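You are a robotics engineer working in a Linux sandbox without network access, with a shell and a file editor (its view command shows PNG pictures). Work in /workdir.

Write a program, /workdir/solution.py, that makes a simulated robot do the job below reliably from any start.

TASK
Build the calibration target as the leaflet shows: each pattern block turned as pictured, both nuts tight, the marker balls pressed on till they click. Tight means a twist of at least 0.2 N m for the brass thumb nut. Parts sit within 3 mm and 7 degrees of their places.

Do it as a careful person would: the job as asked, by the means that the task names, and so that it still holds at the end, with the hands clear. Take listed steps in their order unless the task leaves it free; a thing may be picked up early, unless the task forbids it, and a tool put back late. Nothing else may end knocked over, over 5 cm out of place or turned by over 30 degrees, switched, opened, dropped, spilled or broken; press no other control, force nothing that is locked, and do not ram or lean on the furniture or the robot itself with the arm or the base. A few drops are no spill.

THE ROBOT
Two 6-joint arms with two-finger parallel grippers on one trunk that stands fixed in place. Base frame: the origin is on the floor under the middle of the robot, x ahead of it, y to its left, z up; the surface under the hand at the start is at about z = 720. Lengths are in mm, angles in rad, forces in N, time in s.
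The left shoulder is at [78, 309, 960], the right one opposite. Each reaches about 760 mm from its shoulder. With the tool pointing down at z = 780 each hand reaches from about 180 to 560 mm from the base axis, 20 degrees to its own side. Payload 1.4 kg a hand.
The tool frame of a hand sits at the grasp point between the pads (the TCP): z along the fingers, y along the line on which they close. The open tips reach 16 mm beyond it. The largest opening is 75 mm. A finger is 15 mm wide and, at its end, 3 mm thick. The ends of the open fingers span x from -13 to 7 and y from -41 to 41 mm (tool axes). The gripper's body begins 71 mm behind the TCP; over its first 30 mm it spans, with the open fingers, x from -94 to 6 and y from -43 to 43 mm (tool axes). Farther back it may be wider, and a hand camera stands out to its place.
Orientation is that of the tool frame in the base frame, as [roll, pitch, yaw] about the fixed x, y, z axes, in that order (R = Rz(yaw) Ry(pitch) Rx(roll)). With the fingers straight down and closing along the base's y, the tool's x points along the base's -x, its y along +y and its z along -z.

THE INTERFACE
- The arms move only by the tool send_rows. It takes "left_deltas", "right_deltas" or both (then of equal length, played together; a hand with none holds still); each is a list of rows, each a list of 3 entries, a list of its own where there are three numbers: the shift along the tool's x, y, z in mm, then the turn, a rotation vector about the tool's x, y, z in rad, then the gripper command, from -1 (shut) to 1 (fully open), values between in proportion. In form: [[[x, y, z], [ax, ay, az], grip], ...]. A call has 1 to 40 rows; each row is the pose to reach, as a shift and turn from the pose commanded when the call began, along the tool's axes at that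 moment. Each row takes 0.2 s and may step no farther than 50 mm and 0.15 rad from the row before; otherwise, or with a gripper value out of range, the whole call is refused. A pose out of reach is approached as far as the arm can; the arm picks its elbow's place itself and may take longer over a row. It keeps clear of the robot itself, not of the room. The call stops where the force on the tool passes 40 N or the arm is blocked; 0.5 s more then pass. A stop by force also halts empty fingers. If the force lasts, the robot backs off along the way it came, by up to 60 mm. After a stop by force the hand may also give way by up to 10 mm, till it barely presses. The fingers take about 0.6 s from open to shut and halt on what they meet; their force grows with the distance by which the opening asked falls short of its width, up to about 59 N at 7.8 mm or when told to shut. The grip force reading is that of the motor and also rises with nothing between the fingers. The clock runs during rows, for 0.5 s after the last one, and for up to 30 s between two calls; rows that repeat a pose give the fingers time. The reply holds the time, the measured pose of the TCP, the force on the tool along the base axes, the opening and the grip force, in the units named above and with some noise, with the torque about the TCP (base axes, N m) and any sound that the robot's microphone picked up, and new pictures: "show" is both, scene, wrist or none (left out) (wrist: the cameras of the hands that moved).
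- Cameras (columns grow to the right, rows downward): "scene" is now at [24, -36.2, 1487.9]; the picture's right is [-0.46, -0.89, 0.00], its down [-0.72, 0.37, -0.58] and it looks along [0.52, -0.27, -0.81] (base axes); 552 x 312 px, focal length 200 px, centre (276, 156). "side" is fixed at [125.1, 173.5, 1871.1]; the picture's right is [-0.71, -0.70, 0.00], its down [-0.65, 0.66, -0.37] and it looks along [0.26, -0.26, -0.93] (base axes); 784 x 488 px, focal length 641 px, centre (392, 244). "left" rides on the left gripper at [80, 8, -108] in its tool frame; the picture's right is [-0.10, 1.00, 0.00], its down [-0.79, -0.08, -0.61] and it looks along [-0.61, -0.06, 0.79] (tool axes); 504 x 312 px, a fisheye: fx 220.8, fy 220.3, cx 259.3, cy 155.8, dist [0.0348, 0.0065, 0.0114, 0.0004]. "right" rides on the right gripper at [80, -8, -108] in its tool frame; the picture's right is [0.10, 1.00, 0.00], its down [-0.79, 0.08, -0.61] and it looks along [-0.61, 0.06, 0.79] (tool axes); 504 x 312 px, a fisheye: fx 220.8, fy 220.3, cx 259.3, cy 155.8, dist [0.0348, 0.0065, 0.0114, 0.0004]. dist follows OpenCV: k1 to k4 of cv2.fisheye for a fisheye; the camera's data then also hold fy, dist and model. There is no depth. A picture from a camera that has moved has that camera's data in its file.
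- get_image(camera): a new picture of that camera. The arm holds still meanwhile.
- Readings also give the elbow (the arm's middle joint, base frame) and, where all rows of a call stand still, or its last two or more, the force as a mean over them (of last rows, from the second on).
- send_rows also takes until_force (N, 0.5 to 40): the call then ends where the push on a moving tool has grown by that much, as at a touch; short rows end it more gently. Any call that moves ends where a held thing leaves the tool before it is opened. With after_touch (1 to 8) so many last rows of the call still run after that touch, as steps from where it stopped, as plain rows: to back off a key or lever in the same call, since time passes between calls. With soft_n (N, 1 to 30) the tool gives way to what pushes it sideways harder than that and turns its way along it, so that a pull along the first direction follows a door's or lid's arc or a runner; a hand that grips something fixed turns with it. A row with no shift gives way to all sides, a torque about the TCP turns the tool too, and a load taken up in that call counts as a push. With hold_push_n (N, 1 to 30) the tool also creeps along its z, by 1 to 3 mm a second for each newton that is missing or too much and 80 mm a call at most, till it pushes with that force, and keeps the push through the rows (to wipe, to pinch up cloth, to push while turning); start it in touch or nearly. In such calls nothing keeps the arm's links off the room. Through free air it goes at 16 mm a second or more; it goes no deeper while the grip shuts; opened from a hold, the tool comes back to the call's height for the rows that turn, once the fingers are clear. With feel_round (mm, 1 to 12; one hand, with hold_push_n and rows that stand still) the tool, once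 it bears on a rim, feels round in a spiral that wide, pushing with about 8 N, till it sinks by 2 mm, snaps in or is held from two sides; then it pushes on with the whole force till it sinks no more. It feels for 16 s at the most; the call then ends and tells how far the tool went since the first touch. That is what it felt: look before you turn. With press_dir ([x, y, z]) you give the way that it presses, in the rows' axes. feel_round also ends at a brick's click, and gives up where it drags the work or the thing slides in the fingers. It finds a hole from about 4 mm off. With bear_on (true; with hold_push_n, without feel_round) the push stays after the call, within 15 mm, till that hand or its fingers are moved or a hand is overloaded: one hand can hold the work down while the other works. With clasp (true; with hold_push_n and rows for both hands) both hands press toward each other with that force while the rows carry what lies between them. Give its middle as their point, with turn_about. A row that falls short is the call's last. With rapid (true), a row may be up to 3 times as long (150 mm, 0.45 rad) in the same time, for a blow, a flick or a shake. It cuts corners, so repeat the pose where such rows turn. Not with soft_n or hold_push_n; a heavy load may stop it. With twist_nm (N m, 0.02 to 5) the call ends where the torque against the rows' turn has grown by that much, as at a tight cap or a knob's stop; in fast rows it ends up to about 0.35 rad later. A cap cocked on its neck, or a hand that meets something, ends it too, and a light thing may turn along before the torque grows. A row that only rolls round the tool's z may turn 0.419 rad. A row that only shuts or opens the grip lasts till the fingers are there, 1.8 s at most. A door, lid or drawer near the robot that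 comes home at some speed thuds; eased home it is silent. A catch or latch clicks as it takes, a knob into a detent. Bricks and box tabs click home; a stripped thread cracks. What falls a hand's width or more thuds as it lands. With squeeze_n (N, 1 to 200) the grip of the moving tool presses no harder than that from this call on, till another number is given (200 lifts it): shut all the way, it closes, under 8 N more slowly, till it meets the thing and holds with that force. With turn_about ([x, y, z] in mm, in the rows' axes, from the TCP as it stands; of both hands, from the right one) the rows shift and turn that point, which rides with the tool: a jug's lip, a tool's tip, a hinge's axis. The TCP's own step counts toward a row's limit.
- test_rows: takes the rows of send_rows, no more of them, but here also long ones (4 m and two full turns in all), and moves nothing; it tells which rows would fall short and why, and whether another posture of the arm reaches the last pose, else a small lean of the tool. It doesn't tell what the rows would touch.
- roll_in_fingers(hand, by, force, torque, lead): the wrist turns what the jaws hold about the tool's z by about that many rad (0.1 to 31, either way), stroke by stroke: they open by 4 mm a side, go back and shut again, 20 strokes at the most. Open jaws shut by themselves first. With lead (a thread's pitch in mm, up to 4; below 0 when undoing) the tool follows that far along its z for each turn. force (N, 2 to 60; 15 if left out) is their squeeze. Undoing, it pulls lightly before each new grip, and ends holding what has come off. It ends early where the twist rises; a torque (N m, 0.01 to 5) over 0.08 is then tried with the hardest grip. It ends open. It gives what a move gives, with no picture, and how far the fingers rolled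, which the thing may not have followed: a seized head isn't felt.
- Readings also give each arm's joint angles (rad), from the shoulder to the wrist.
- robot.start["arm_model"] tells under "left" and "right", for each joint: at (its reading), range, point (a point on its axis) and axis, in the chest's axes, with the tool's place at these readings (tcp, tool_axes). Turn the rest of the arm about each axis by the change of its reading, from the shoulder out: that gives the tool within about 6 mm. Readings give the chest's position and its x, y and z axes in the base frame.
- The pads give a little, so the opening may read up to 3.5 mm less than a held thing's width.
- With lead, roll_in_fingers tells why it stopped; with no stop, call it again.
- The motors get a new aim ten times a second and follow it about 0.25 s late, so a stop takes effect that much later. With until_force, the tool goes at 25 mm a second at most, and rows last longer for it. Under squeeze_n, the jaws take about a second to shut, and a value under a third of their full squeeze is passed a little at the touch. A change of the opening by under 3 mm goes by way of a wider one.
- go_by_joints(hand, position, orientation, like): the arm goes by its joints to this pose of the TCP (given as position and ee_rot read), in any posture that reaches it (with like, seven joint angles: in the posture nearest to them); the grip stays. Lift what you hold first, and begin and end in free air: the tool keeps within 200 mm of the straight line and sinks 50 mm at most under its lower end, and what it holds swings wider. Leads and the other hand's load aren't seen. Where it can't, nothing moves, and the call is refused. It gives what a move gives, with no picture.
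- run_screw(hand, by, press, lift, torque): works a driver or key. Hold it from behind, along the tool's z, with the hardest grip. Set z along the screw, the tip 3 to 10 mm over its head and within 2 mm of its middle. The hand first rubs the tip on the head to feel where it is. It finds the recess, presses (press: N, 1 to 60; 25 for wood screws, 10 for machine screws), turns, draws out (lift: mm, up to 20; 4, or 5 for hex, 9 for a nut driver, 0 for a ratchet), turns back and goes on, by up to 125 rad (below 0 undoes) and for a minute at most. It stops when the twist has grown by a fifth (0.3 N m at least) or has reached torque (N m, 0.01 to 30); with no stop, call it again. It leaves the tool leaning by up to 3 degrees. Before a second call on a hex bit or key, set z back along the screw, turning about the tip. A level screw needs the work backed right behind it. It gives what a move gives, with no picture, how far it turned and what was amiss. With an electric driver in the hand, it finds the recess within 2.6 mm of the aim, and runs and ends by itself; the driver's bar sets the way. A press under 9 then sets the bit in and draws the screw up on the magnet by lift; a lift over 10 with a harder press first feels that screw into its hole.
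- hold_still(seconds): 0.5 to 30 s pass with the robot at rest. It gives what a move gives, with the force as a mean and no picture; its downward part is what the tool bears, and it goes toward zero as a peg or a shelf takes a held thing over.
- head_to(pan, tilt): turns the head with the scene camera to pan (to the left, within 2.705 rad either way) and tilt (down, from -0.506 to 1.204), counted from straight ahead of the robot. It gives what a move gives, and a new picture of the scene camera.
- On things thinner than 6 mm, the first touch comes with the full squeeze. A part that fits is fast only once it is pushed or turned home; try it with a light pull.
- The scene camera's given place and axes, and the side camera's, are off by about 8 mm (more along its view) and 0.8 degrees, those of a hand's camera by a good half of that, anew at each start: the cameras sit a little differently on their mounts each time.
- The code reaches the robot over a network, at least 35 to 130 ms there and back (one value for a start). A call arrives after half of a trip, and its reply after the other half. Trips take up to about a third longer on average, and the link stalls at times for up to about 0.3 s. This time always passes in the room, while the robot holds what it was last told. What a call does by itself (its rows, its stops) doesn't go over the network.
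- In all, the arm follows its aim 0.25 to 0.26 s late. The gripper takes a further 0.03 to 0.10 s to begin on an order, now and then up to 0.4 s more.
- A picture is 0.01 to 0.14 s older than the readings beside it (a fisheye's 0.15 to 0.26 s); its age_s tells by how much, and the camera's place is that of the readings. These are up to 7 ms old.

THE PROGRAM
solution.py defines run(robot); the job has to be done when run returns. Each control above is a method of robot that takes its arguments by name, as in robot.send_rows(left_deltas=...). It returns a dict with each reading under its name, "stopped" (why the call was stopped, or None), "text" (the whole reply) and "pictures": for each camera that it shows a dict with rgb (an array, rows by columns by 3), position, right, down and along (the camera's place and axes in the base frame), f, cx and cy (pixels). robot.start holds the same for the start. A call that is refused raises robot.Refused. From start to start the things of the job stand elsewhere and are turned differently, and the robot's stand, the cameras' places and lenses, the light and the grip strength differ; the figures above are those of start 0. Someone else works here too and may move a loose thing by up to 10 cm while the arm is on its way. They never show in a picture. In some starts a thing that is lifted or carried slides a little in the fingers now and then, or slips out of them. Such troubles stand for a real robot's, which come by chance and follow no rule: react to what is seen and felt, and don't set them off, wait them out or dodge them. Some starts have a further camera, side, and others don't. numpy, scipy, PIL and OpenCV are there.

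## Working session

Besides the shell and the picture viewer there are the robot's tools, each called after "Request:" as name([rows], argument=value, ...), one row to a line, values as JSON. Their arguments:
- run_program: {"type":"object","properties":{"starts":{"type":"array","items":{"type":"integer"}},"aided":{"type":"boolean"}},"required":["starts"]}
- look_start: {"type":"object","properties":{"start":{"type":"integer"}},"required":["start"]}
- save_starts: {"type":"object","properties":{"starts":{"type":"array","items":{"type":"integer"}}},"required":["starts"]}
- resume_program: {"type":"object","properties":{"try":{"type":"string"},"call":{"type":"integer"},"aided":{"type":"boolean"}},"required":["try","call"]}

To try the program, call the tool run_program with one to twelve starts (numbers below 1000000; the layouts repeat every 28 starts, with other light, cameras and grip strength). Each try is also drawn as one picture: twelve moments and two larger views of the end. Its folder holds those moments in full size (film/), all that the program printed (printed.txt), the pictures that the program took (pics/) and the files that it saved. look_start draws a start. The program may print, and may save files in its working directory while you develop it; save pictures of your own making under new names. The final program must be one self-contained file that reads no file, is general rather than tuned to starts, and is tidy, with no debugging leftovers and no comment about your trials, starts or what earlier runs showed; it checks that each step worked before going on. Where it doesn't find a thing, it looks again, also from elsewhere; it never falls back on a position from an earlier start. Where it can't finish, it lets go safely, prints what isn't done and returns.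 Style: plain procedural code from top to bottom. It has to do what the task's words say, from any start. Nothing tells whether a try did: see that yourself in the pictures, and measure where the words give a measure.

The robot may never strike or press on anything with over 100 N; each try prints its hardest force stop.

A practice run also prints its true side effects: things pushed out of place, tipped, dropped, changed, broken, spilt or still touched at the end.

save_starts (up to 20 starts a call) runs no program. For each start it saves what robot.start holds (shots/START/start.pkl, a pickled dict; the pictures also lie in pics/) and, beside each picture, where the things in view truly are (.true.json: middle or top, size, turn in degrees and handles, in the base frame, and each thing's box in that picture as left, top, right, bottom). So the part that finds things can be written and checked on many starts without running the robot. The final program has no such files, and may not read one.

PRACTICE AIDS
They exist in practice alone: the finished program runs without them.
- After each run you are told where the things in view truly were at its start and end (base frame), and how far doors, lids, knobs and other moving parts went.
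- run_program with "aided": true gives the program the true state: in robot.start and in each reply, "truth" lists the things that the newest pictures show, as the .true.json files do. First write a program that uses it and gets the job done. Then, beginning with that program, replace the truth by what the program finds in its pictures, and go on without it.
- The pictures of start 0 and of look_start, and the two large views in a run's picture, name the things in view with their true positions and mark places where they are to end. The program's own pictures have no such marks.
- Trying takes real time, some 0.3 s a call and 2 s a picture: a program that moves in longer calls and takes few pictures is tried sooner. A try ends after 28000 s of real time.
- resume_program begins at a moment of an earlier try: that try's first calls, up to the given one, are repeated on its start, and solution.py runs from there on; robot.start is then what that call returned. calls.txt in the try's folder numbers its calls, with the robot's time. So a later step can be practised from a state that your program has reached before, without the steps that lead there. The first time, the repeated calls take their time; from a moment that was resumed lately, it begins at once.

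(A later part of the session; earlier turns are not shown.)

Request:
run_program(starts=[200,201,202,203,204,205,206,207,208,209,210,211])

```text
start 200: the program ran to its end; ended at 1613 s after 796 calls; force stops 0; side effects: none; picture: runs/033_start200/film.png
truly, at the start (base frame, mm): green pattern block middle [584.0, -291.0, 732.0], turned 53.0 degrees; white pattern block middle [358.0, -146.0, 732.0], turned 163.0 degrees; orange pattern block middle [235.0, -343.0, 732.0], turned -14.0 degrees; purple pattern block middle [290.0, -198.0, 732.0], turned -48.0 degrees; yellow pattern block middle [596.0, -382.0, 732.0], turned -61.0 degrees; striped scale bar middle [285.0, 33.0, 727.0], turned -119.0 degrees; round bubble level middle [553.0, -208.0, 729.0], turned 26.0 degrees; blue marker post middle [574.0, 263.0, 773.0], turned -26.0 degrees; red marker post middle [621.0, 358.0, 761.0], turned -26.0 degrees; black marker post middle [527.0, 168.0, 786.0], turned -26.0 degrees; red marker post middle [598.0, 311.0, 761.0], turned -26.0 degrees; blue marker post middle [551.0, 216.0, 773.0], turned -26.0 degrees; brass thumb nut middle [397.0, -219.0, 728.0], turned 98.0 degrees; brass thumb nut middle [454.0, -247.0, 728.0], turned -102.0 degrees; marker ball middle [564.0, 387.0, 744.0], turned -26.0 degrees; marker ball middle [540.0, 339.0, 744.0], turned -26.0 degrees
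truly, at the end (base frame, mm): green pattern block middle [394.0, 80.0, 746.0], turned -92.0 degrees; white pattern block middle [392.0, 34.0, 746.0], turned -92.0 degrees; orange pattern block middle [390.0, -12.0, 746.0], turned -92.0 degrees; purple pattern block middle [388.0, -58.0, 746.0], turned -92.0 degrees; yellow pattern block middle [386.0, -104.0, 746.0], turned -93.0 degrees; striped scale bar middle [440.0, -15.0, 741.0], turned -93.0 degrees; round bubble level middle [509.0, -45.0, 743.0], turned 39.0 degrees; blue marker post middle [496.0, 88.0, 777.0], turned -47.0 degrees; red marker post middle [487.0, -82.0, 765.0], turned -77.0 degrees; black marker post middle [495.0, 0.0, 790.0], turned -47.0 degrees; red marker post middle [517.0, 43.0, 765.0], turned -62.0 degrees; blue marker post middle [510.0, -123.0, 777.0], turned -62.0 degrees; brass thumb nut middle [436.0, -102.0, 755.0], turned 84.0 degrees; brass thumb nut middle [444.0, 74.0, 755.0], turned -104.0 degrees; marker ball middle [495.0, 0.0, 854.0], turned -62.0 degrees; marker ball middle [496.0, 88.0, 829.0], turned -62.0 degrees

start 201: the program ran to its end; ended at 1739 s after 847 calls; force stops 0; side effects: none; picture: runs/033_start201/film.png
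truly, at the start (base frame, mm): green pattern block middle [300.0, -107.0, 732.0], turned -77.0 degrees; white pattern block middle [563.0, -428.0, 732.0], turned -67.0 degrees; orange pattern block middle [644.0, -432.0, 732.0], turned -80.0 degrees; purple pattern block middle [384.0, -349.0, 732.0], turned 168.0 degrees; yellow pattern block middle [667.0, -326.0, 732.0], turned -157.0 degrees; striped scale bar middle [339.0, 34.0, 727.0], turned 11.0 degrees; round bubble level middle [517.0, -293.0, 729.0], turned -111.0 degrees; blue marker post middle [504.0, 227.0, 773.0], turned 6.0 degrees; red marker post middle [494.0, 333.0, 761.0], turned 6.0 degrees; black marker post middle [515.0, 122.0, 786.0], turned 6.0 degrees; red marker post middle [499.0, 280.0, 761.0], turned 6.0 degrees; blue marker post middle [510.0, 175.0, 773.0], turned 6.0 degrees; brass thumb nut middle [325.0, -390.0, 728.0], turned -75.0 degrees; brass thumb nut middle [462.0, -216.0, 728.0], turned 120.0 degrees; marker ball middle [430.0, 326.0, 744.0], turned 6.0 degrees; marker ball middle [435.0, 273.0, 744.0], turned 6.0 degrees
truly, at the end (base frame, mm): green pattern block middle [388.0, 23.0, 746.0], turned -91.0 degrees; white pattern block middle [387.0, -23.0, 746.0], turned -90.0 degrees; orange pattern block middle [386.0, -69.0, 746.0], turned -90.0 degrees; purple pattern block middle [386.0, -115.0, 746.0], turned -90.0 degrees; yellow pattern block middle [385.0, -161.0, 746.0], turned -91.0 degrees; striped scale bar middle [436.0, -69.0, 741.0], turned -90.0 degrees; round bubble level middle [506.0, -98.0, 743.0], turned -81.0 degrees; blue marker post middle [509.0, -177.0, 777.0], turned -46.0 degrees; red marker post middle [486.0, -136.0, 765.0],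 turned -46.0 degrees; black marker post middle [491.0, -54.0, 790.0], turned -16.0 degrees; red marker post middle [511.0, -10.0, 765.0], turned -16.0 degrees; blue marker post middle [490.0, 34.0, 777.0], turned 0.0 degrees; brass thumb nut middle [436.0, -158.0, 755.0], turned -43.0 degrees; brass thumb nut middle [438.0, 18.0, 755.0], turned 122.0 degrees; marker ball middle [491.0, -54.0, 854.0], turned -46.0 degrees; marker ball middle [490.0, 34.0, 829.0], turned -16.0 degrees
setback: the block doesn't sit right

start 202: the program ran to its end; ended at 1916 s after 955 calls; force stops 0; side effects: none; picture: runs/033_start202/film.png
truly, at the start (base frame, mm): green pattern block middle [648.0, -279.0, 732.0], turned 52.0 degrees; white pattern block middle [500.0, -214.0, 732.0], turned 88.0 degrees; orange pattern block middle [412.0, -270.0, 732.0], turned 31.0 degrees; purple pattern block middle [514.0, -99.0, 732.0], turned -8.0 degrees; yellow pattern block middle [504.0, -397.0, 732.0], turned -67.0 degrees; striped scale bar middle [436.0, -16.0, 727.0], turned 17.0 degrees; round bubble level middle [674.0, -346.0, 729.0], turned 135.0 degrees; blue marker post middle [583.0, 231.0, 773.0], turned -4.0 degrees; red marker post middle [591.0, 337.0, 761.0], turned -4.0 degrees; black marker post middle [576.0, 126.0, 786.0], turned -4.0 degrees; red marker post middle [587.0, 284.0, 761.0], turned -4.0 degrees; blue marker post middle [580.0, 179.0, 773.0], turned -4.0 degrees; brass thumb nut middle [544.0, -262.0, 728.0], turned 110.0 degrees; brass thumb nut middle [334.0, -268.0, 728.0], turned 159.0 degrees; marker ball middle [527.0, 342.0, 744.0], turned -4.0 degrees; marker ball middle [523.0, 289.0, 744.0], turned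 -4.0 degrees
truly, at the end (base frame, mm): green pattern block middle [372.0, 45.0, 746.0], turned -95.0 degrees; white pattern block middle [367.0, 0.0, 746.0], turned -95.0 degrees; orange pattern block middle [363.0, -46.0, 746.0], turned -95.0 degrees; purple pattern block middle [359.0, -93.0, 746.0], turned -95.0 degrees; yellow pattern block middle [355.0, -138.0, 746.0], turned -95.0 degrees; striped scale bar middle [413.0, -51.0, 741.0], turned 85.0 degrees; round bubble level middle [480.0, -85.0, 743.0], turned -153.0 degrees; blue marker post middle [474.0, 48.0, 777.0], turned -35.0 degrees; red marker post middle [492.0, 2.0, 765.0], turned -50.0 degrees; black marker post middle [468.0, -40.0, 790.0], turned -21.0 degrees; red marker post middle [457.0, -121.0, 765.0], turned -51.0 degrees; blue marker post middle [477.0, -163.0, 777.0], turned -35.0 degrees; brass thumb nut middle [405.0, -139.0, 755.0], turned 77.0 degrees; brass thumb nut middle [421.0, 37.0, 755.0], turned 156.0 degrees; marker ball middle [474.0, 48.0, 829.0], turned -50.0 degrees; marker ball middle [492.0, 2.0, 804.0], turned -35.0 degrees
setback: the brass nut has moved
setback: the level doesn't go in

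start 203: the program ran to its end; ended at 1768 s after 860 calls; force stops 0; side effects: none; picture: runs/033_start203/film.png
truly, at the start (base frame, mm): green pattern block middle [380.0, -69.0, 732.0], turned 7.0 degrees; white pattern block middle [338.0, -249.0, 732.0], turned 117.0 degrees; orange pattern block middle [425.0, -378.0, 732.0], turned 129.0 degrees; purple pattern block middle [341.0, -315.0, 732.0], turned 132.0 degrees; yellow pattern block middle [588.0, -452.0, 732.0], turned 81.0 degrees; striped scale bar middle [618.0, 165.0, 727.0], turned -97.0 degrees; round bubble level middle [445.0, -322.0, 729.0], turned -89.0 degrees; blue marker post middle [502.0, 225.0, 773.0], turned 5.0 degrees; red marker post middle [492.0, 331.0, 761.0], turned 5.0 degrees; black marker post middle [512.0, 120.0, 786.0], turned 5.0 degrees; red marker post middle [497.0, 278.0, 761.0], turned 5.0 degrees; blue marker post middle [507.0, 172.0, 773.0], turned 5.0 degrees; brass thumb nut middle [494.0, -323.0, 728.0], turned -156.0 degrees; brass thumb nut middle [579.0, -348.0, 728.0], turned -22.0 degrees; marker ball middle [429.0, 325.0, 744.0], turned 5.0 degrees; marker ball middle [434.0, 272.0, 744.0], turned 5.0 degrees
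truly, at the end (base frame, mm): green pattern block middle [383.0, 19.0, 746.0], turned -91.0 degrees; white pattern block middle [382.0, -27.0, 746.0], turned -91.0 degrees; orange pattern block middle [382.0, -74.0, 746.0], turned -91.0 degrees; purple pattern block middle [382.0, -119.0, 746.0], turned -91.0 degrees; yellow pattern block middle [381.0, -165.0, 746.0], turned -91.0 degrees; striped scale bar middle [433.0, -73.0, 741.0], turned 89.0 degrees; round bubble level middle [502.0, -102.0, 743.0], turned -59.0 degrees; blue marker post middle [505.0, -181.0, 777.0], turned -46.0 degrees; red marker post middle [481.0, -141.0, 765.0], turned -46.0 degrees; black marker post middle [487.0, -59.0, 790.0], turned -16.0 degrees; red marker post middle [507.0, -15.0, 765.0], turned -16.0 degrees; blue marker post middle [486.0, 29.0, 777.0], turned -16.0 degrees; brass thumb nut middle [431.0, -162.0, 755.0], turned -172.0 degrees; brass thumb nut middle [433.0, 14.0, 755.0], turned -7.0 degrees; marker ball middle [507.0, -15.0, 804.0], turned -31.0 degrees; marker ball middle [481.0, -141.0, 804.0], turned -31.0 degrees
setback: the hand was stopped

start 204: the program ran to its end; ended at 1990 s after 975 calls; force stops 0; side effects: none; picture: runs/033_start204/film.png
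truly, at the start (base frame, mm): green pattern block middle [394.0, -78.0, 732.0], turned 29.0 degrees; white pattern block middle [397.0, 62.0, 732.0], turned 7.0 degrees; orange pattern block middle [437.0, -305.0, 732.0], turned 78.0 degrees; purple pattern block middle [572.0, -408.0, 732.0], turned 113.0 degrees; yellow pattern block middle [569.0, -334.0, 732.0], turned -148.0 degrees; striped scale bar middle [455.0, -43.0, 727.0], turned -97.0 degrees; round bubble level middle [678.0, -384.0, 729.0], turned -127.0 degrees; blue marker post middle [416.0, 264.0, 773.0], turned 21.0 degrees; red marker post middle [378.0, 364.0, 761.0], turned 21.0 degrees; black marker post middle [454.0, 165.0, 786.0], turned 21.0 degrees; red marker post middle [397.0, 314.0, 761.0], turned 21.0 degrees; blue marker post middle [435.0, 215.0, 773.0], turned 21.0 degrees; brass thumb nut middle [567.0, -275.0, 728.0], turned -150.0 degrees; brass thumb nut middle [499.0, -249.0, 728.0], turned -82.0 degrees; marker ball middle [318.0, 341.0, 744.0], turned 21.0 degrees; marker ball middle [337.0, 291.0, 744.0], turned 21.0 degrees
truly, at the end (base frame, mm): green pattern block middle [383.0, 53.0, 746.0], turned -91.0 degrees; white pattern block middle [381.0, 7.0, 746.0], turned -91.0 degrees; orange pattern block middle [379.0, -39.0, 746.0], turned -92.0 degrees; purple pattern block middle [378.0, -86.0, 746.0], turned -92.0 degrees; yellow pattern block middle [376.0, -131.0, 746.0], turned -92.0 degrees; striped scale bar middle [429.0, -40.0, 741.0], turned -92.0 degrees; round bubble level middle [499.0, -72.0, 743.0], turned -67.0 degrees; blue marker post middle [485.0, 61.0, 777.0], turned -2.0 degrees; red marker post middle [478.0, -109.0, 765.0], turned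 -31.0 degrees; black marker post middle [484.0, -27.0, 790.0], turned 13.0 degrees; red marker post middle [505.0, 16.0, 765.0], turned -16.0 degrees; blue marker post middle [500.0, -149.0, 777.0], turned -16.0 degrees; brass thumb nut middle [427.0, -129.0, 755.0], turned -148.0 degrees; brass thumb nut middle [432.0, 47.0, 755.0], turned -64.0 degrees; marker ball middle [505.0, 16.0, 804.0], turned -76.0 degrees; marker ball middle [484.0, -27.0, 854.0], turned 43.0 degrees
setback: a part has moved
setback: the level doesn't go in
setback: the plate doesn't show where it was

start 205: the program ran to its end; ended at 1911 s after 917 calls; force stops 0; side effects: none; picture: runs/033_start205/film.png
truly, at the start (base frame, mm): green pattern block middle [513.0, 142.0, 732.0], turned -149.0 degrees; white pattern block middle [652.0, -305.0, 732.0], turned 74.0 degrees; orange pattern block middle [730.0, -266.0, 732.0], turned 62.0 degrees; purple pattern block middle [463.0, 8.0, 732.0], turned 69.0 degrees; yellow pattern block middle [505.0, -203.0, 732.0], turned -8.0 degrees; striped scale bar middle [325.0, -191.0, 727.0], turned -60.0 degrees; round bubble level middle [728.0, -168.0, 729.0], turned -25.0 degrees; blue marker post middle [499.0, 340.0, 773.0], turned 23.0 degrees; red marker post middle [457.0, 437.0, 761.0], turned 23.0 degrees; black marker post middle [542.0, 242.0, 786.0], turned 23.0 degrees; red marker post middle [478.0, 388.0, 761.0], turned 23.0 degrees; blue marker post middle [520.0, 291.0, 773.0], turned 23.0 degrees; brass thumb nut middle [594.0, -170.0, 728.0], turned -154.0 degrees; brass thumb nut middle [780.0, -367.0, 728.0], turned -169.0 degrees; marker ball middle [398.0, 411.0, 744.0], turned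 23.0 degrees; marker ball middle [420.0, 363.0, 744.0], turned 23.0 degrees
truly, at the end (base frame, mm): green pattern block middle [373.0, 92.0, 746.0], turned -90.0 degrees; white pattern block middle [372.0, 45.0, 746.0], turned -91.0 degrees; orange pattern block middle [372.0, -1.0, 746.0], turned -91.0 degrees; purple pattern block middle [371.0, -46.0, 746.0], turned -90.0 degrees; yellow pattern block middle [371.0, -93.0, 746.0], turned -91.0 degrees; striped scale bar middle [423.0, 0.0, 741.0], turned 89.0 degrees; round bubble level middle [492.0, -30.0, 743.0], turned 4.0 degrees; blue marker post middle [475.0, 102.0, 777.0], turned -16.0 degrees; red marker post middle [472.0, -68.0, 765.0], turned -31.0 degrees; black marker post middle [476.0, 15.0, 790.0], turned 0.0 degrees; red marker post middle [496.0, 59.0, 765.0], turned -16.0 degrees; blue marker post middle [495.0, -108.0, 777.0], turned -16.0 degrees; brass thumb nut middle [423.0, 87.0, 755.0], turned -155.0 degrees; brass thumb nut middle [421.0, -89.0, 755.0], turned -154.0 degrees; marker ball middle [496.0, 59.0, 804.0], turned -30.0 degrees; marker ball middle [495.0, -108.0, 829.0], turned -31.0 degrees
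setback: the hand was stopped
setback: the white block has moved

start 206: the program ran to its end; ended at 1692 s after 828 calls; force stops 0; side effects: none; picture: runs/033_start206/film.png
truly, at the start (base frame, mm): green pattern block middle [350.0, 167.0, 732.0], turned -118.0 degrees; white pattern block middle [268.0, -211.0, 732.0], turned 115.0 degrees; orange pattern block middle [579.0, -323.0, 732.0], turned -170.0 degrees; purple pattern block middle [505.0, 229.0, 732.0], turned 126.0 degrees; yellow pattern block middle [581.0, -155.0, 732.0], turned 170.0 degrees; striped scale bar middle [335.0, -8.0, 727.0], turned -118.0 degrees; round bubble level middle [521.0, -239.0, 729.0], turned -43.0 degrees; blue marker post middle [386.0, 369.0, 773.0], turned -9.0 degrees; red marker post middle [402.0, 474.0, 761.0], turned -9.0 degrees; black marker post middle [370.0, 264.0, 786.0], turned -9.0 degrees; red marker post middle [394.0, 421.0, 761.0], turned -9.0 degrees; blue marker post middle [378.0, 317.0, 773.0], turned -9.0 degrees; brass thumb nut middle [464.0, -268.0, 728.0], turned -77.0 degrees; brass thumb nut middle [502.0, -120.0, 728.0], turned -154.0 degrees; marker ball middle [339.0, 483.0, 744.0], turned -9.0 degrees; marker ball middle [331.0, 431.0, 744.0], turned -9.0 degrees
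truly, at the end (base frame, mm): green pattern block middle [385.0, 142.0, 746.0], turned -88.0 degrees; white pattern block middle [386.0, 95.0, 746.0], turned -88.0 degrees; orange pattern block middle [387.0, 49.0, 746.0], turned -88.0 degrees; purple pattern block middle [390.0, 4.0, 746.0], turned -88.0 degrees; yellow pattern block middle [391.0, -43.0, 746.0], turned -88.0 degrees; striped scale bar middle [438.0, 50.0, 741.0], turned -88.0 degrees; round bubble level middle [509.0, 26.0, 743.0], turned -11.0 degrees; blue marker post middle [486.0, 157.0, 777.0], turned -28.0 degrees; red marker post middle [490.0, -13.0, 765.0], turned -73.0 degrees; black marker post middle [491.0, 69.0, 790.0], turned -28.0 degrees; red marker post middle [510.0, 114.0, 765.0], turned -58.0 degrees; blue marker post middle [516.0, -52.0, 777.0], turned -43.0 degrees; brass thumb nut middle [441.0, -37.0, 755.0], turned -74.0 degrees; brass thumb nut middle [434.0, 139.0, 755.0], turned -150.0 degrees; marker ball middle [490.0, -13.0, 804.0], turned -88.0 degrees; marker ball middle [486.0, 157.0, 829.0], turned -58.0 degrees
setback: the white bar has moved

start 207: the program ran to its end; ended at 1734 s after 846 calls; force stops 0; side effects: none; picture: runs/033_start207/film.png
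truly, at the start (base frame, mm): green pattern block middle [338.0, -123.0, 732.0], turned -112.0 degrees; white pattern block middle [507.0, -364.0, 732.0], turned 132.0 degrees; orange pattern block middle [357.0, -353.0, 732.0], turned 41.0 degrees; purple pattern block middle [446.0, -353.0, 732.0], turned -75.0 degrees; yellow pattern block middle [602.0, -313.0, 732.0], turned -143.0 degrees; striped scale bar middle [452.0, -62.0, 727.0], turned -95.0 degrees; round bubble level middle [401.0, -164.0, 729.0], turned 88.0 degrees; blue marker post middle [447.0, 283.0, 773.0], turned 16.0 degrees; red marker post middle [418.0, 385.0, 761.0], turned 16.0 degrees; black marker post middle [475.0, 181.0, 786.0], turned 16.0 degrees; red marker post middle [432.0, 334.0, 761.0], turned 16.0 degrees; blue marker post middle [461.0, 232.0, 773.0], turned 16.0 degrees; brass thumb nut middle [540.0, -288.0, 728.0], turned 103.0 degrees; brass thumb nut middle [456.0, -277.0, 728.0], turned -22.0 degrees; marker ball middle [357.0, 368.0, 744.0], turned 16.0 degrees; marker ball middle [371.0, 317.0, 744.0], turned 16.0 degrees
truly, at the end (base frame, mm): green pattern block middle [379.0, 82.0, 746.0], turned -91.0 degrees; white pattern block middle [377.0, 35.0, 746.0], turned -91.0 degrees; orange pattern block middle [377.0, -11.0, 746.0], turned -91.0 degrees; purple pattern block middle [376.0, -56.0, 746.0], turned -92.0 degrees; yellow pattern block middle [374.0, -102.0, 746.0], turned -91.0 degrees; striped scale bar middle [427.0, -11.0, 741.0], turned -91.0 degrees; round bubble level middle [496.0, -42.0, 743.0], turned 162.0 degrees; blue marker post middle [481.0, 91.0, 777.0], turned -16.0 degrees; red marker post middle [476.0, -79.0, 765.0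], turned -47.0 degrees; black marker post middle [481.0, 3.0, 790.0], turned -1.0 degrees; red marker post middle [502.0, 47.0, 765.0], turned -16.0 degrees; blue marker post middle [498.0, -120.0, 777.0], turned -14.0 degrees; brass thumb nut middle [429.0, 76.0, 755.0], turned 119.0 degrees; brass thumb nut middle [425.0, -100.0, 755.0], turned -23.0 degrees; marker ball middle [481.0, 91.0, 829.0], turned -31.0 degrees; marker ball middle [476.0, -79.0, 804.0], turned -31.0 degrees
setback: a part has moved

start 208: the program ran to its end; ended at 1693 s after 820 calls; force stops 0; side effects: none; picture: runs/033_start208/film.png
truly, at the start (base frame, mm): green pattern block middle [315.0, -207.0, 732.0], turned 104.0 degrees; white pattern block middle [613.0, -278.0, 732.0], turned 11.0 degrees; orange pattern block middle [537.0, -229.0, 732.0], turned 101.0 degrees; purple pattern block middle [377.0, -108.0, 732.0], turned -76.0 degrees; yellow pattern block middle [456.0, -318.0, 732.0], turned 98.0 degrees; striped scale bar middle [283.0, 2.0, 727.0], turned -64.0 degrees; round bubble level middle [462.0, -231.0, 729.0], turned -120.0 degrees; blue marker post middle [428.0, 288.0, 773.0], turned 7.0 degrees; red marker post middle [415.0, 393.0, 761.0], turned 7.0 degrees; black marker post middle [442.0, 183.0, 786.0], turned 7.0 degrees; red marker post middle [422.0, 341.0, 761.0], turned 7.0 degrees; blue marker post middle [435.0, 235.0, 773.0], turned 7.0 degrees; brass thumb nut middle [624.0, -187.0, 728.0], turned -161.0 degrees; brass thumb nut middle [413.0, -47.0, 728.0], turned 79.0 degrees; marker ball middle [351.0, 385.0, 744.0], turned 7.0 degrees; marker ball middle [358.0, 332.0, 744.0], turned 7.0 degrees
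truly, at the end (base frame, mm): green pattern block middle [395.0, 82.0, 746.0], turned -91.0 degrees; white pattern block middle [394.0, 36.0, 746.0], turned -92.0 degrees; orange pattern block middle [392.0, -10.0, 746.0], turned -91.0 degrees; purple pattern block middle [391.0, -55.0, 746.0], turned -92.0 degrees; yellow pattern block middle [390.0, -102.0, 746.0], turned -91.0 degrees; striped scale bar middle [443.0, -11.0, 741.0], turned -91.0 degrees; round bubble level middle [512.0, -41.0, 743.0], turned -107.0 degrees; blue marker post middle [514.0, -119.0, 777.0], turned -31.0 degrees; red marker post middle [518.0, 47.0, 765.0], turned -31.0 degrees; black marker post middle [497.0, 4.0, 790.0], turned -1.0 degrees; red marker post middle [491.0, -78.0, 765.0], turned -47.0 degrees; blue marker post middle [497.0, 91.0, 777.0], turned -16.0 degrees; brass thumb nut middle [440.0, -99.0, 755.0], turned -162.0 degrees; brass thumb nut middle [445.0, 77.0, 755.0], turned 125.0 degrees; marker ball middle [518.0, 47.0, 804.0], turned -61.0 degrees; marker ball middle [497.0, 91.0, 829.0], turned -1.0 degrees

start 209: the program ran to its end; ended at 1759 s after 868 calls; force stops 0; side effects: none; picture: runs/033_start209/film.png
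truly, at the start (base frame, mm): green pattern block middle [496.0, -134.0, 732.0], turned -32.0 degrees; white pattern block middle [586.0, -255.0, 732.0], turned 178.0 degrees; orange pattern block middle [450.0, -227.0, 732.0], turned 101.0 degrees; purple pattern block middle [472.0, -45.0, 732.0], turned -100.0 degrees; yellow pattern block middle [577.0, -125.0, 732.0], turned 1.0 degrees; striped scale bar middle [391.0, 91.0, 727.0], turned -150.0 degrees; round bubble level middle [525.0, -200.0, 729.0], turned 115.0 degrees; blue marker post middle [504.0, 299.0, 773.0], turned -2.0 degrees; red marker post middle [509.0, 405.0, 761.0], turned -2.0 degrees; black marker post middle [500.0, 193.0, 786.0], turned -2.0 degrees; red marker post middle [507.0, 352.0, 761.0], turned -2.0 degrees; blue marker post middle [502.0, 246.0, 773.0], turned -2.0 degrees; brass thumb nut middle [396.0, -194.0, 728.0], turned 124.0 degrees; brass thumb nut middle [634.0, -179.0, 728.0], turned -50.0 degrees; marker ball middle [445.0, 407.0, 744.0], turned -2.0 degrees; marker ball middle [443.0, 354.0, 744.0], turned -2.0 degrees
truly, at the end (base frame, mm): green pattern block middle [370.0, 72.0, 746.0], turned -86.0 degrees; white pattern block middle [374.0, 26.0, 746.0], turned -85.0 degrees; orange pattern block middle [376.0, -20.0, 746.0], turned -85.0 degrees; purple pattern block middle [381.0, -66.0, 746.0], turned -86.0 degrees; yellow pattern block middle [384.0, -111.0, 746.0], turned -86.0 degrees; striped scale bar middle [426.0, -15.0, 741.0], turned 95.0 degrees; round bubble level middle [499.0, -38.0, 743.0], turned 134.0 degrees; blue marker post middle [509.0, -116.0, 777.0], turned -40.0 degrees; red marker post middle [496.0, 50.0, 765.0],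 turned -40.0 degrees; black marker post middle [479.0, 4.0, 790.0], turned -25.0 degrees; red marker post middle [482.0, -78.0, 765.0], turned -41.0 degrees; blue marker post middle [470.0, 92.0, 777.0], turned -25.0 degrees; brass thumb nut middle [420.0, 72.0, 755.0], turned 129.0 degrees; brass thumb nut middle [434.0, -104.0, 755.0], turned -59.0 degrees; marker ball middle [470.0, 92.0, 829.0], turned -40.0 degrees; marker ball middle [479.0, 4.0, 854.0], turned -56.0 degrees

start 210: the program ran to its end; ended at 540 s after 152 calls; force stops 0; side effects: none; picture: runs/033_start210/film.png
truly, at the start (base frame, mm): green pattern block middle [315.0, -360.0, 732.0], turned 127.0 degrees; white pattern block middle [434.0, -318.0, 732.0], turned -172.0 degrees; orange pattern block middle [262.0, -480.0, 732.0], turned -21.0 degrees; purple pattern block middle [597.0, -330.0, 732.0], turned -143.0 degrees; yellow pattern block middle [486.0, -376.0, 732.0], turned 86.0 degrees; striped scale bar middle [324.0, -140.0, 727.0], turned -41.0 degrees; round bubble level middle [307.0, -266.0, 729.0], turned 135.0 degrees; blue marker post middle [571.0, 131.0, 773.0], turned -18.0 degrees; red marker post middle [605.0, 232.0, 761.0], turned -18.0 degrees; black marker post middle [538.0, 30.0, 786.0], turned -18.0 degrees; red marker post middle [588.0, 181.0, 761.0], turned -18.0 degrees; blue marker post middle [555.0, 81.0, 773.0], turned -18.0 degrees; brass thumb nut middle [254.0, -399.0, 728.0], turned -15.0 degrees; brass thumb nut middle [568.0, -397.0, 728.0], turned 174.0 degrees; marker ball middle [544.0, 252.0, 744.0], turned -18.0 degrees; marker ball middle [527.0, 201.0, 744.0], turned -18.0 degrees
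truly, at the end (base frame, mm): green pattern block middle [315.0, -360.0, 732.0], turned 127.0 degrees; white pattern block middle [434.0, -318.0, 732.0], turned -172.0 degrees; orange pattern block middle [262.0, -480.0, 732.0], turned -21.0 degrees; purple pattern block middle [597.0, -330.0, 732.0], turned -143.0 degrees; yellow pattern block middle [486.0, -376.0, 732.0], turned 86.0 degrees; striped scale bar middle [308.0, -58.0, 727.0], turned -75.0 degrees; round bubble level middle [400.0, -381.0, 729.0], turned 75.0 degrees; blue marker post middle [571.0, 131.0, 773.0], turned -18.0 degrees; red marker post middle [605.0, 232.0, 761.0], turned -18.0 degrees; black marker post middle [538.0, 30.0, 786.0], turned -18.0 degrees; red marker post middle [588.0, 181.0, 761.0], turned -18.0 degrees; blue marker post middle [555.0, 81.0, 773.0], turned -18.0 degrees; brass thumb nut middle [254.0, -399.0, 728.0], turned -15.0 degrees; brass thumb nut middle [568.0, -397.0, 728.0], turned 174.0 degrees; marker ball middle [544.0, 252.0, 744.0], turned -18.0 degrees; marker ball middle [527.0, 201.0, 744.0], turned -18.0 degrees
setback: the right arm was stopped
setback: no way to grip the bar
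setback: no way to grip the bar
setback: no way to grip the bar
setback: no way to grip the bar
setback: no way to grip the bar
setback: no way to grip the bar
setback: no way to grip the bar
setback: no way to grip the bar
stopped: too many setbacks
not done: white bar, brass nut, brass nut, green block, white block, orange block, purple block, yellow block, lime level, blue post, red post, black post, red post, blue post, pearl ball, pearl ball, pearl ball, pearl ball, pearl ball

start 211: the program ran to its end; ended at 1783 s after 854 calls; force stops 0; side effects: none; picture: runs/033_start211/film.png
truly, at the start (base frame, mm): green pattern block middle [478.0, -461.0, 732.0], turned -13.0 degrees; white pattern block middle [409.0, -224.0, 732.0], turned -58.0 degrees; orange pattern block middle [471.0, -300.0, 732.0], turned -94.0 degrees; purple pattern block middle [333.0, -423.0, 732.0], turned -101.0 degrees; yellow pattern block middle [583.0, -291.0, 732.0], turned 157.0 degrees; striped scale bar middle [447.0, -56.0, 727.0], turned -92.0 degrees; round bubble level middle [345.0, -110.0, 729.0], turned -164.0 degrees; blue marker post middle [533.0, 219.0, 773.0], turned -32.0 degrees; red marker post middle [590.0, 308.0, 761.0], turned -32.0 degrees; black marker post middle [476.0, 129.0, 786.0], turned -32.0 degrees; red marker post middle [561.0, 264.0, 761.0], turned -32.0 degrees; blue marker post middle [505.0, 174.0, 773.0], turned -32.0 degrees; brass thumb nut middle [337.0, -45.0, 728.0], turned -107.0 degrees; brass thumb nut middle [394.0, -295.0, 728.0], turned 19.0 degrees; marker ball middle [536.0, 343.0, 744.0], turned -32.0 degrees; marker ball middle [507.0, 298.0, 744.0], turned -32.0 degrees
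truly, at the end (base frame, mm): green pattern block middle [380.0, 32.0, 746.0], turned -92.0 degrees; white pattern block middle [378.0, -14.0, 746.0], turned -92.0 degrees; orange pattern block middle [376.0, -60.0, 746.0], turned -92.0 degrees; purple pattern block middle [375.0, -106.0, 746.0], turned -92.0 degrees; yellow pattern block middle [373.0, -152.0, 746.0], turned -92.0 degrees; striped scale bar middle [427.0, -61.0, 741.0], turned -92.0 degrees; round bubble level middle [495.0, -92.0, 743.0], turned -166.0 degrees; blue marker post middle [497.0, -170.0, 777.0], turned -77.0 degrees; red marker post middle [474.0, -129.0, 765.0], turned -77.0 degrees; black marker post middle [481.0, -48.0, 790.0], turned -46.0 degrees; red marker post middle [503.0, -4.0, 765.0], turned -62.0 degrees; blue marker post middle [482.0, 40.0, 777.0], turned -47.0 degrees; brass thumb nut middle [429.0, 26.0, 755.0], turned -112.0 degrees; brass thumb nut middle [423.0, -150.0, 755.0], turned 16.0 degrees; marker ball middle [482.0, 40.0, 829.0], turned -61.0 degrees; marker ball middle [503.0, -4.0, 804.0], turned -61.0 degrees
```

```bash
cd /workdir && cp solution.py tmp/sol_033.py && cp -r src tmp/src_033 && dev/e.sh 33_210 0 110 200 | head -40; cat dev/d.sh dev/e.sh
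```

```text
#36 MOVE bar white right 0.29 tilt 16 [ 328.9 -136.9 50.7] -> [ 285. -126.4 720. ] 
#48 !! stopped in row 10 (right hand): the held thing left the tool; the commanded pose is now the measured one
#49 SETBACK the right arm was stopped
#57 fallen bar 6284/145 6229/136 6045/145 5603/44 4750/35 4518/66 4504/35 [366.1 -46.2 732. ]
#64 fallen bar 9877/179 8357/168 7752/149 [366.2 -47.5 727.2]
#64 FOUND bar [ 366.3 -47.5 734.2 72.7 -163.8 -0.6] off 235.7
#64 MOVE level lime right 0.24 tilt 16 [ 314.3 -264.4 -0. ] -> [ 410. -376.4 720. ] 
#80 PULL [ 546.5 -141.2 720. 0. 0. 1.4] [ 425. -135. 720. 0. 0. 0.7]
#92 SETBACK no way to grip the bar
#99 fallen bar 8367/176 7964/136 7927/136 7891/173 7694/174 6263/136 [313.8 -52.9 728.2]
#106 fallen bar 11430/179 11231/175 [313.1 -51.5 728.5]
#106 FOUND bar [313.3 -51.5 735.5 178. 26.1 -2.3] off 179.9
#106 SETBACK no way to grip the bar
#!/bin/bash
# d.sh RUN_START from to [all]
f=$(python3 -c "import sys;sys.path.insert(0,'/workdir/dev');import glob;a='$1'.split('_');print(glob.glob(f'/workdir/runs/{int(a[0]):03d}_*start{a[1]}')[0])")/dbg.txt
awk -v a=$2 -v b=$3 '{n=substr($1,2)+0; if(n>=a&&n<=b)print}' $f | { if [ -z "$4" ]; then grep -v '^#[0-9]*     '; else cat; fi; } | sed 's/  */ /g; s/\[ /[/g' | cut -c1-190
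#!/bin/bash
# e.sh RUN_START from to : main events
f=$(ls -d /workdir/runs/0${1%_*}_start${1#*_})
awk -v a=${2:-0} -v b=${3:-99999} '{n=substr($1,2)+0} n>=a && n<=b' $f/dbg.txt | grep -E "MOVE|DROP|SETBACK|FOUND|fallen|PULL|RAKE|GAVE|RETRY|SLID|!!" | sed 's/  */ /g; s/clock.*//' | cut -c1-${4:-130}
```

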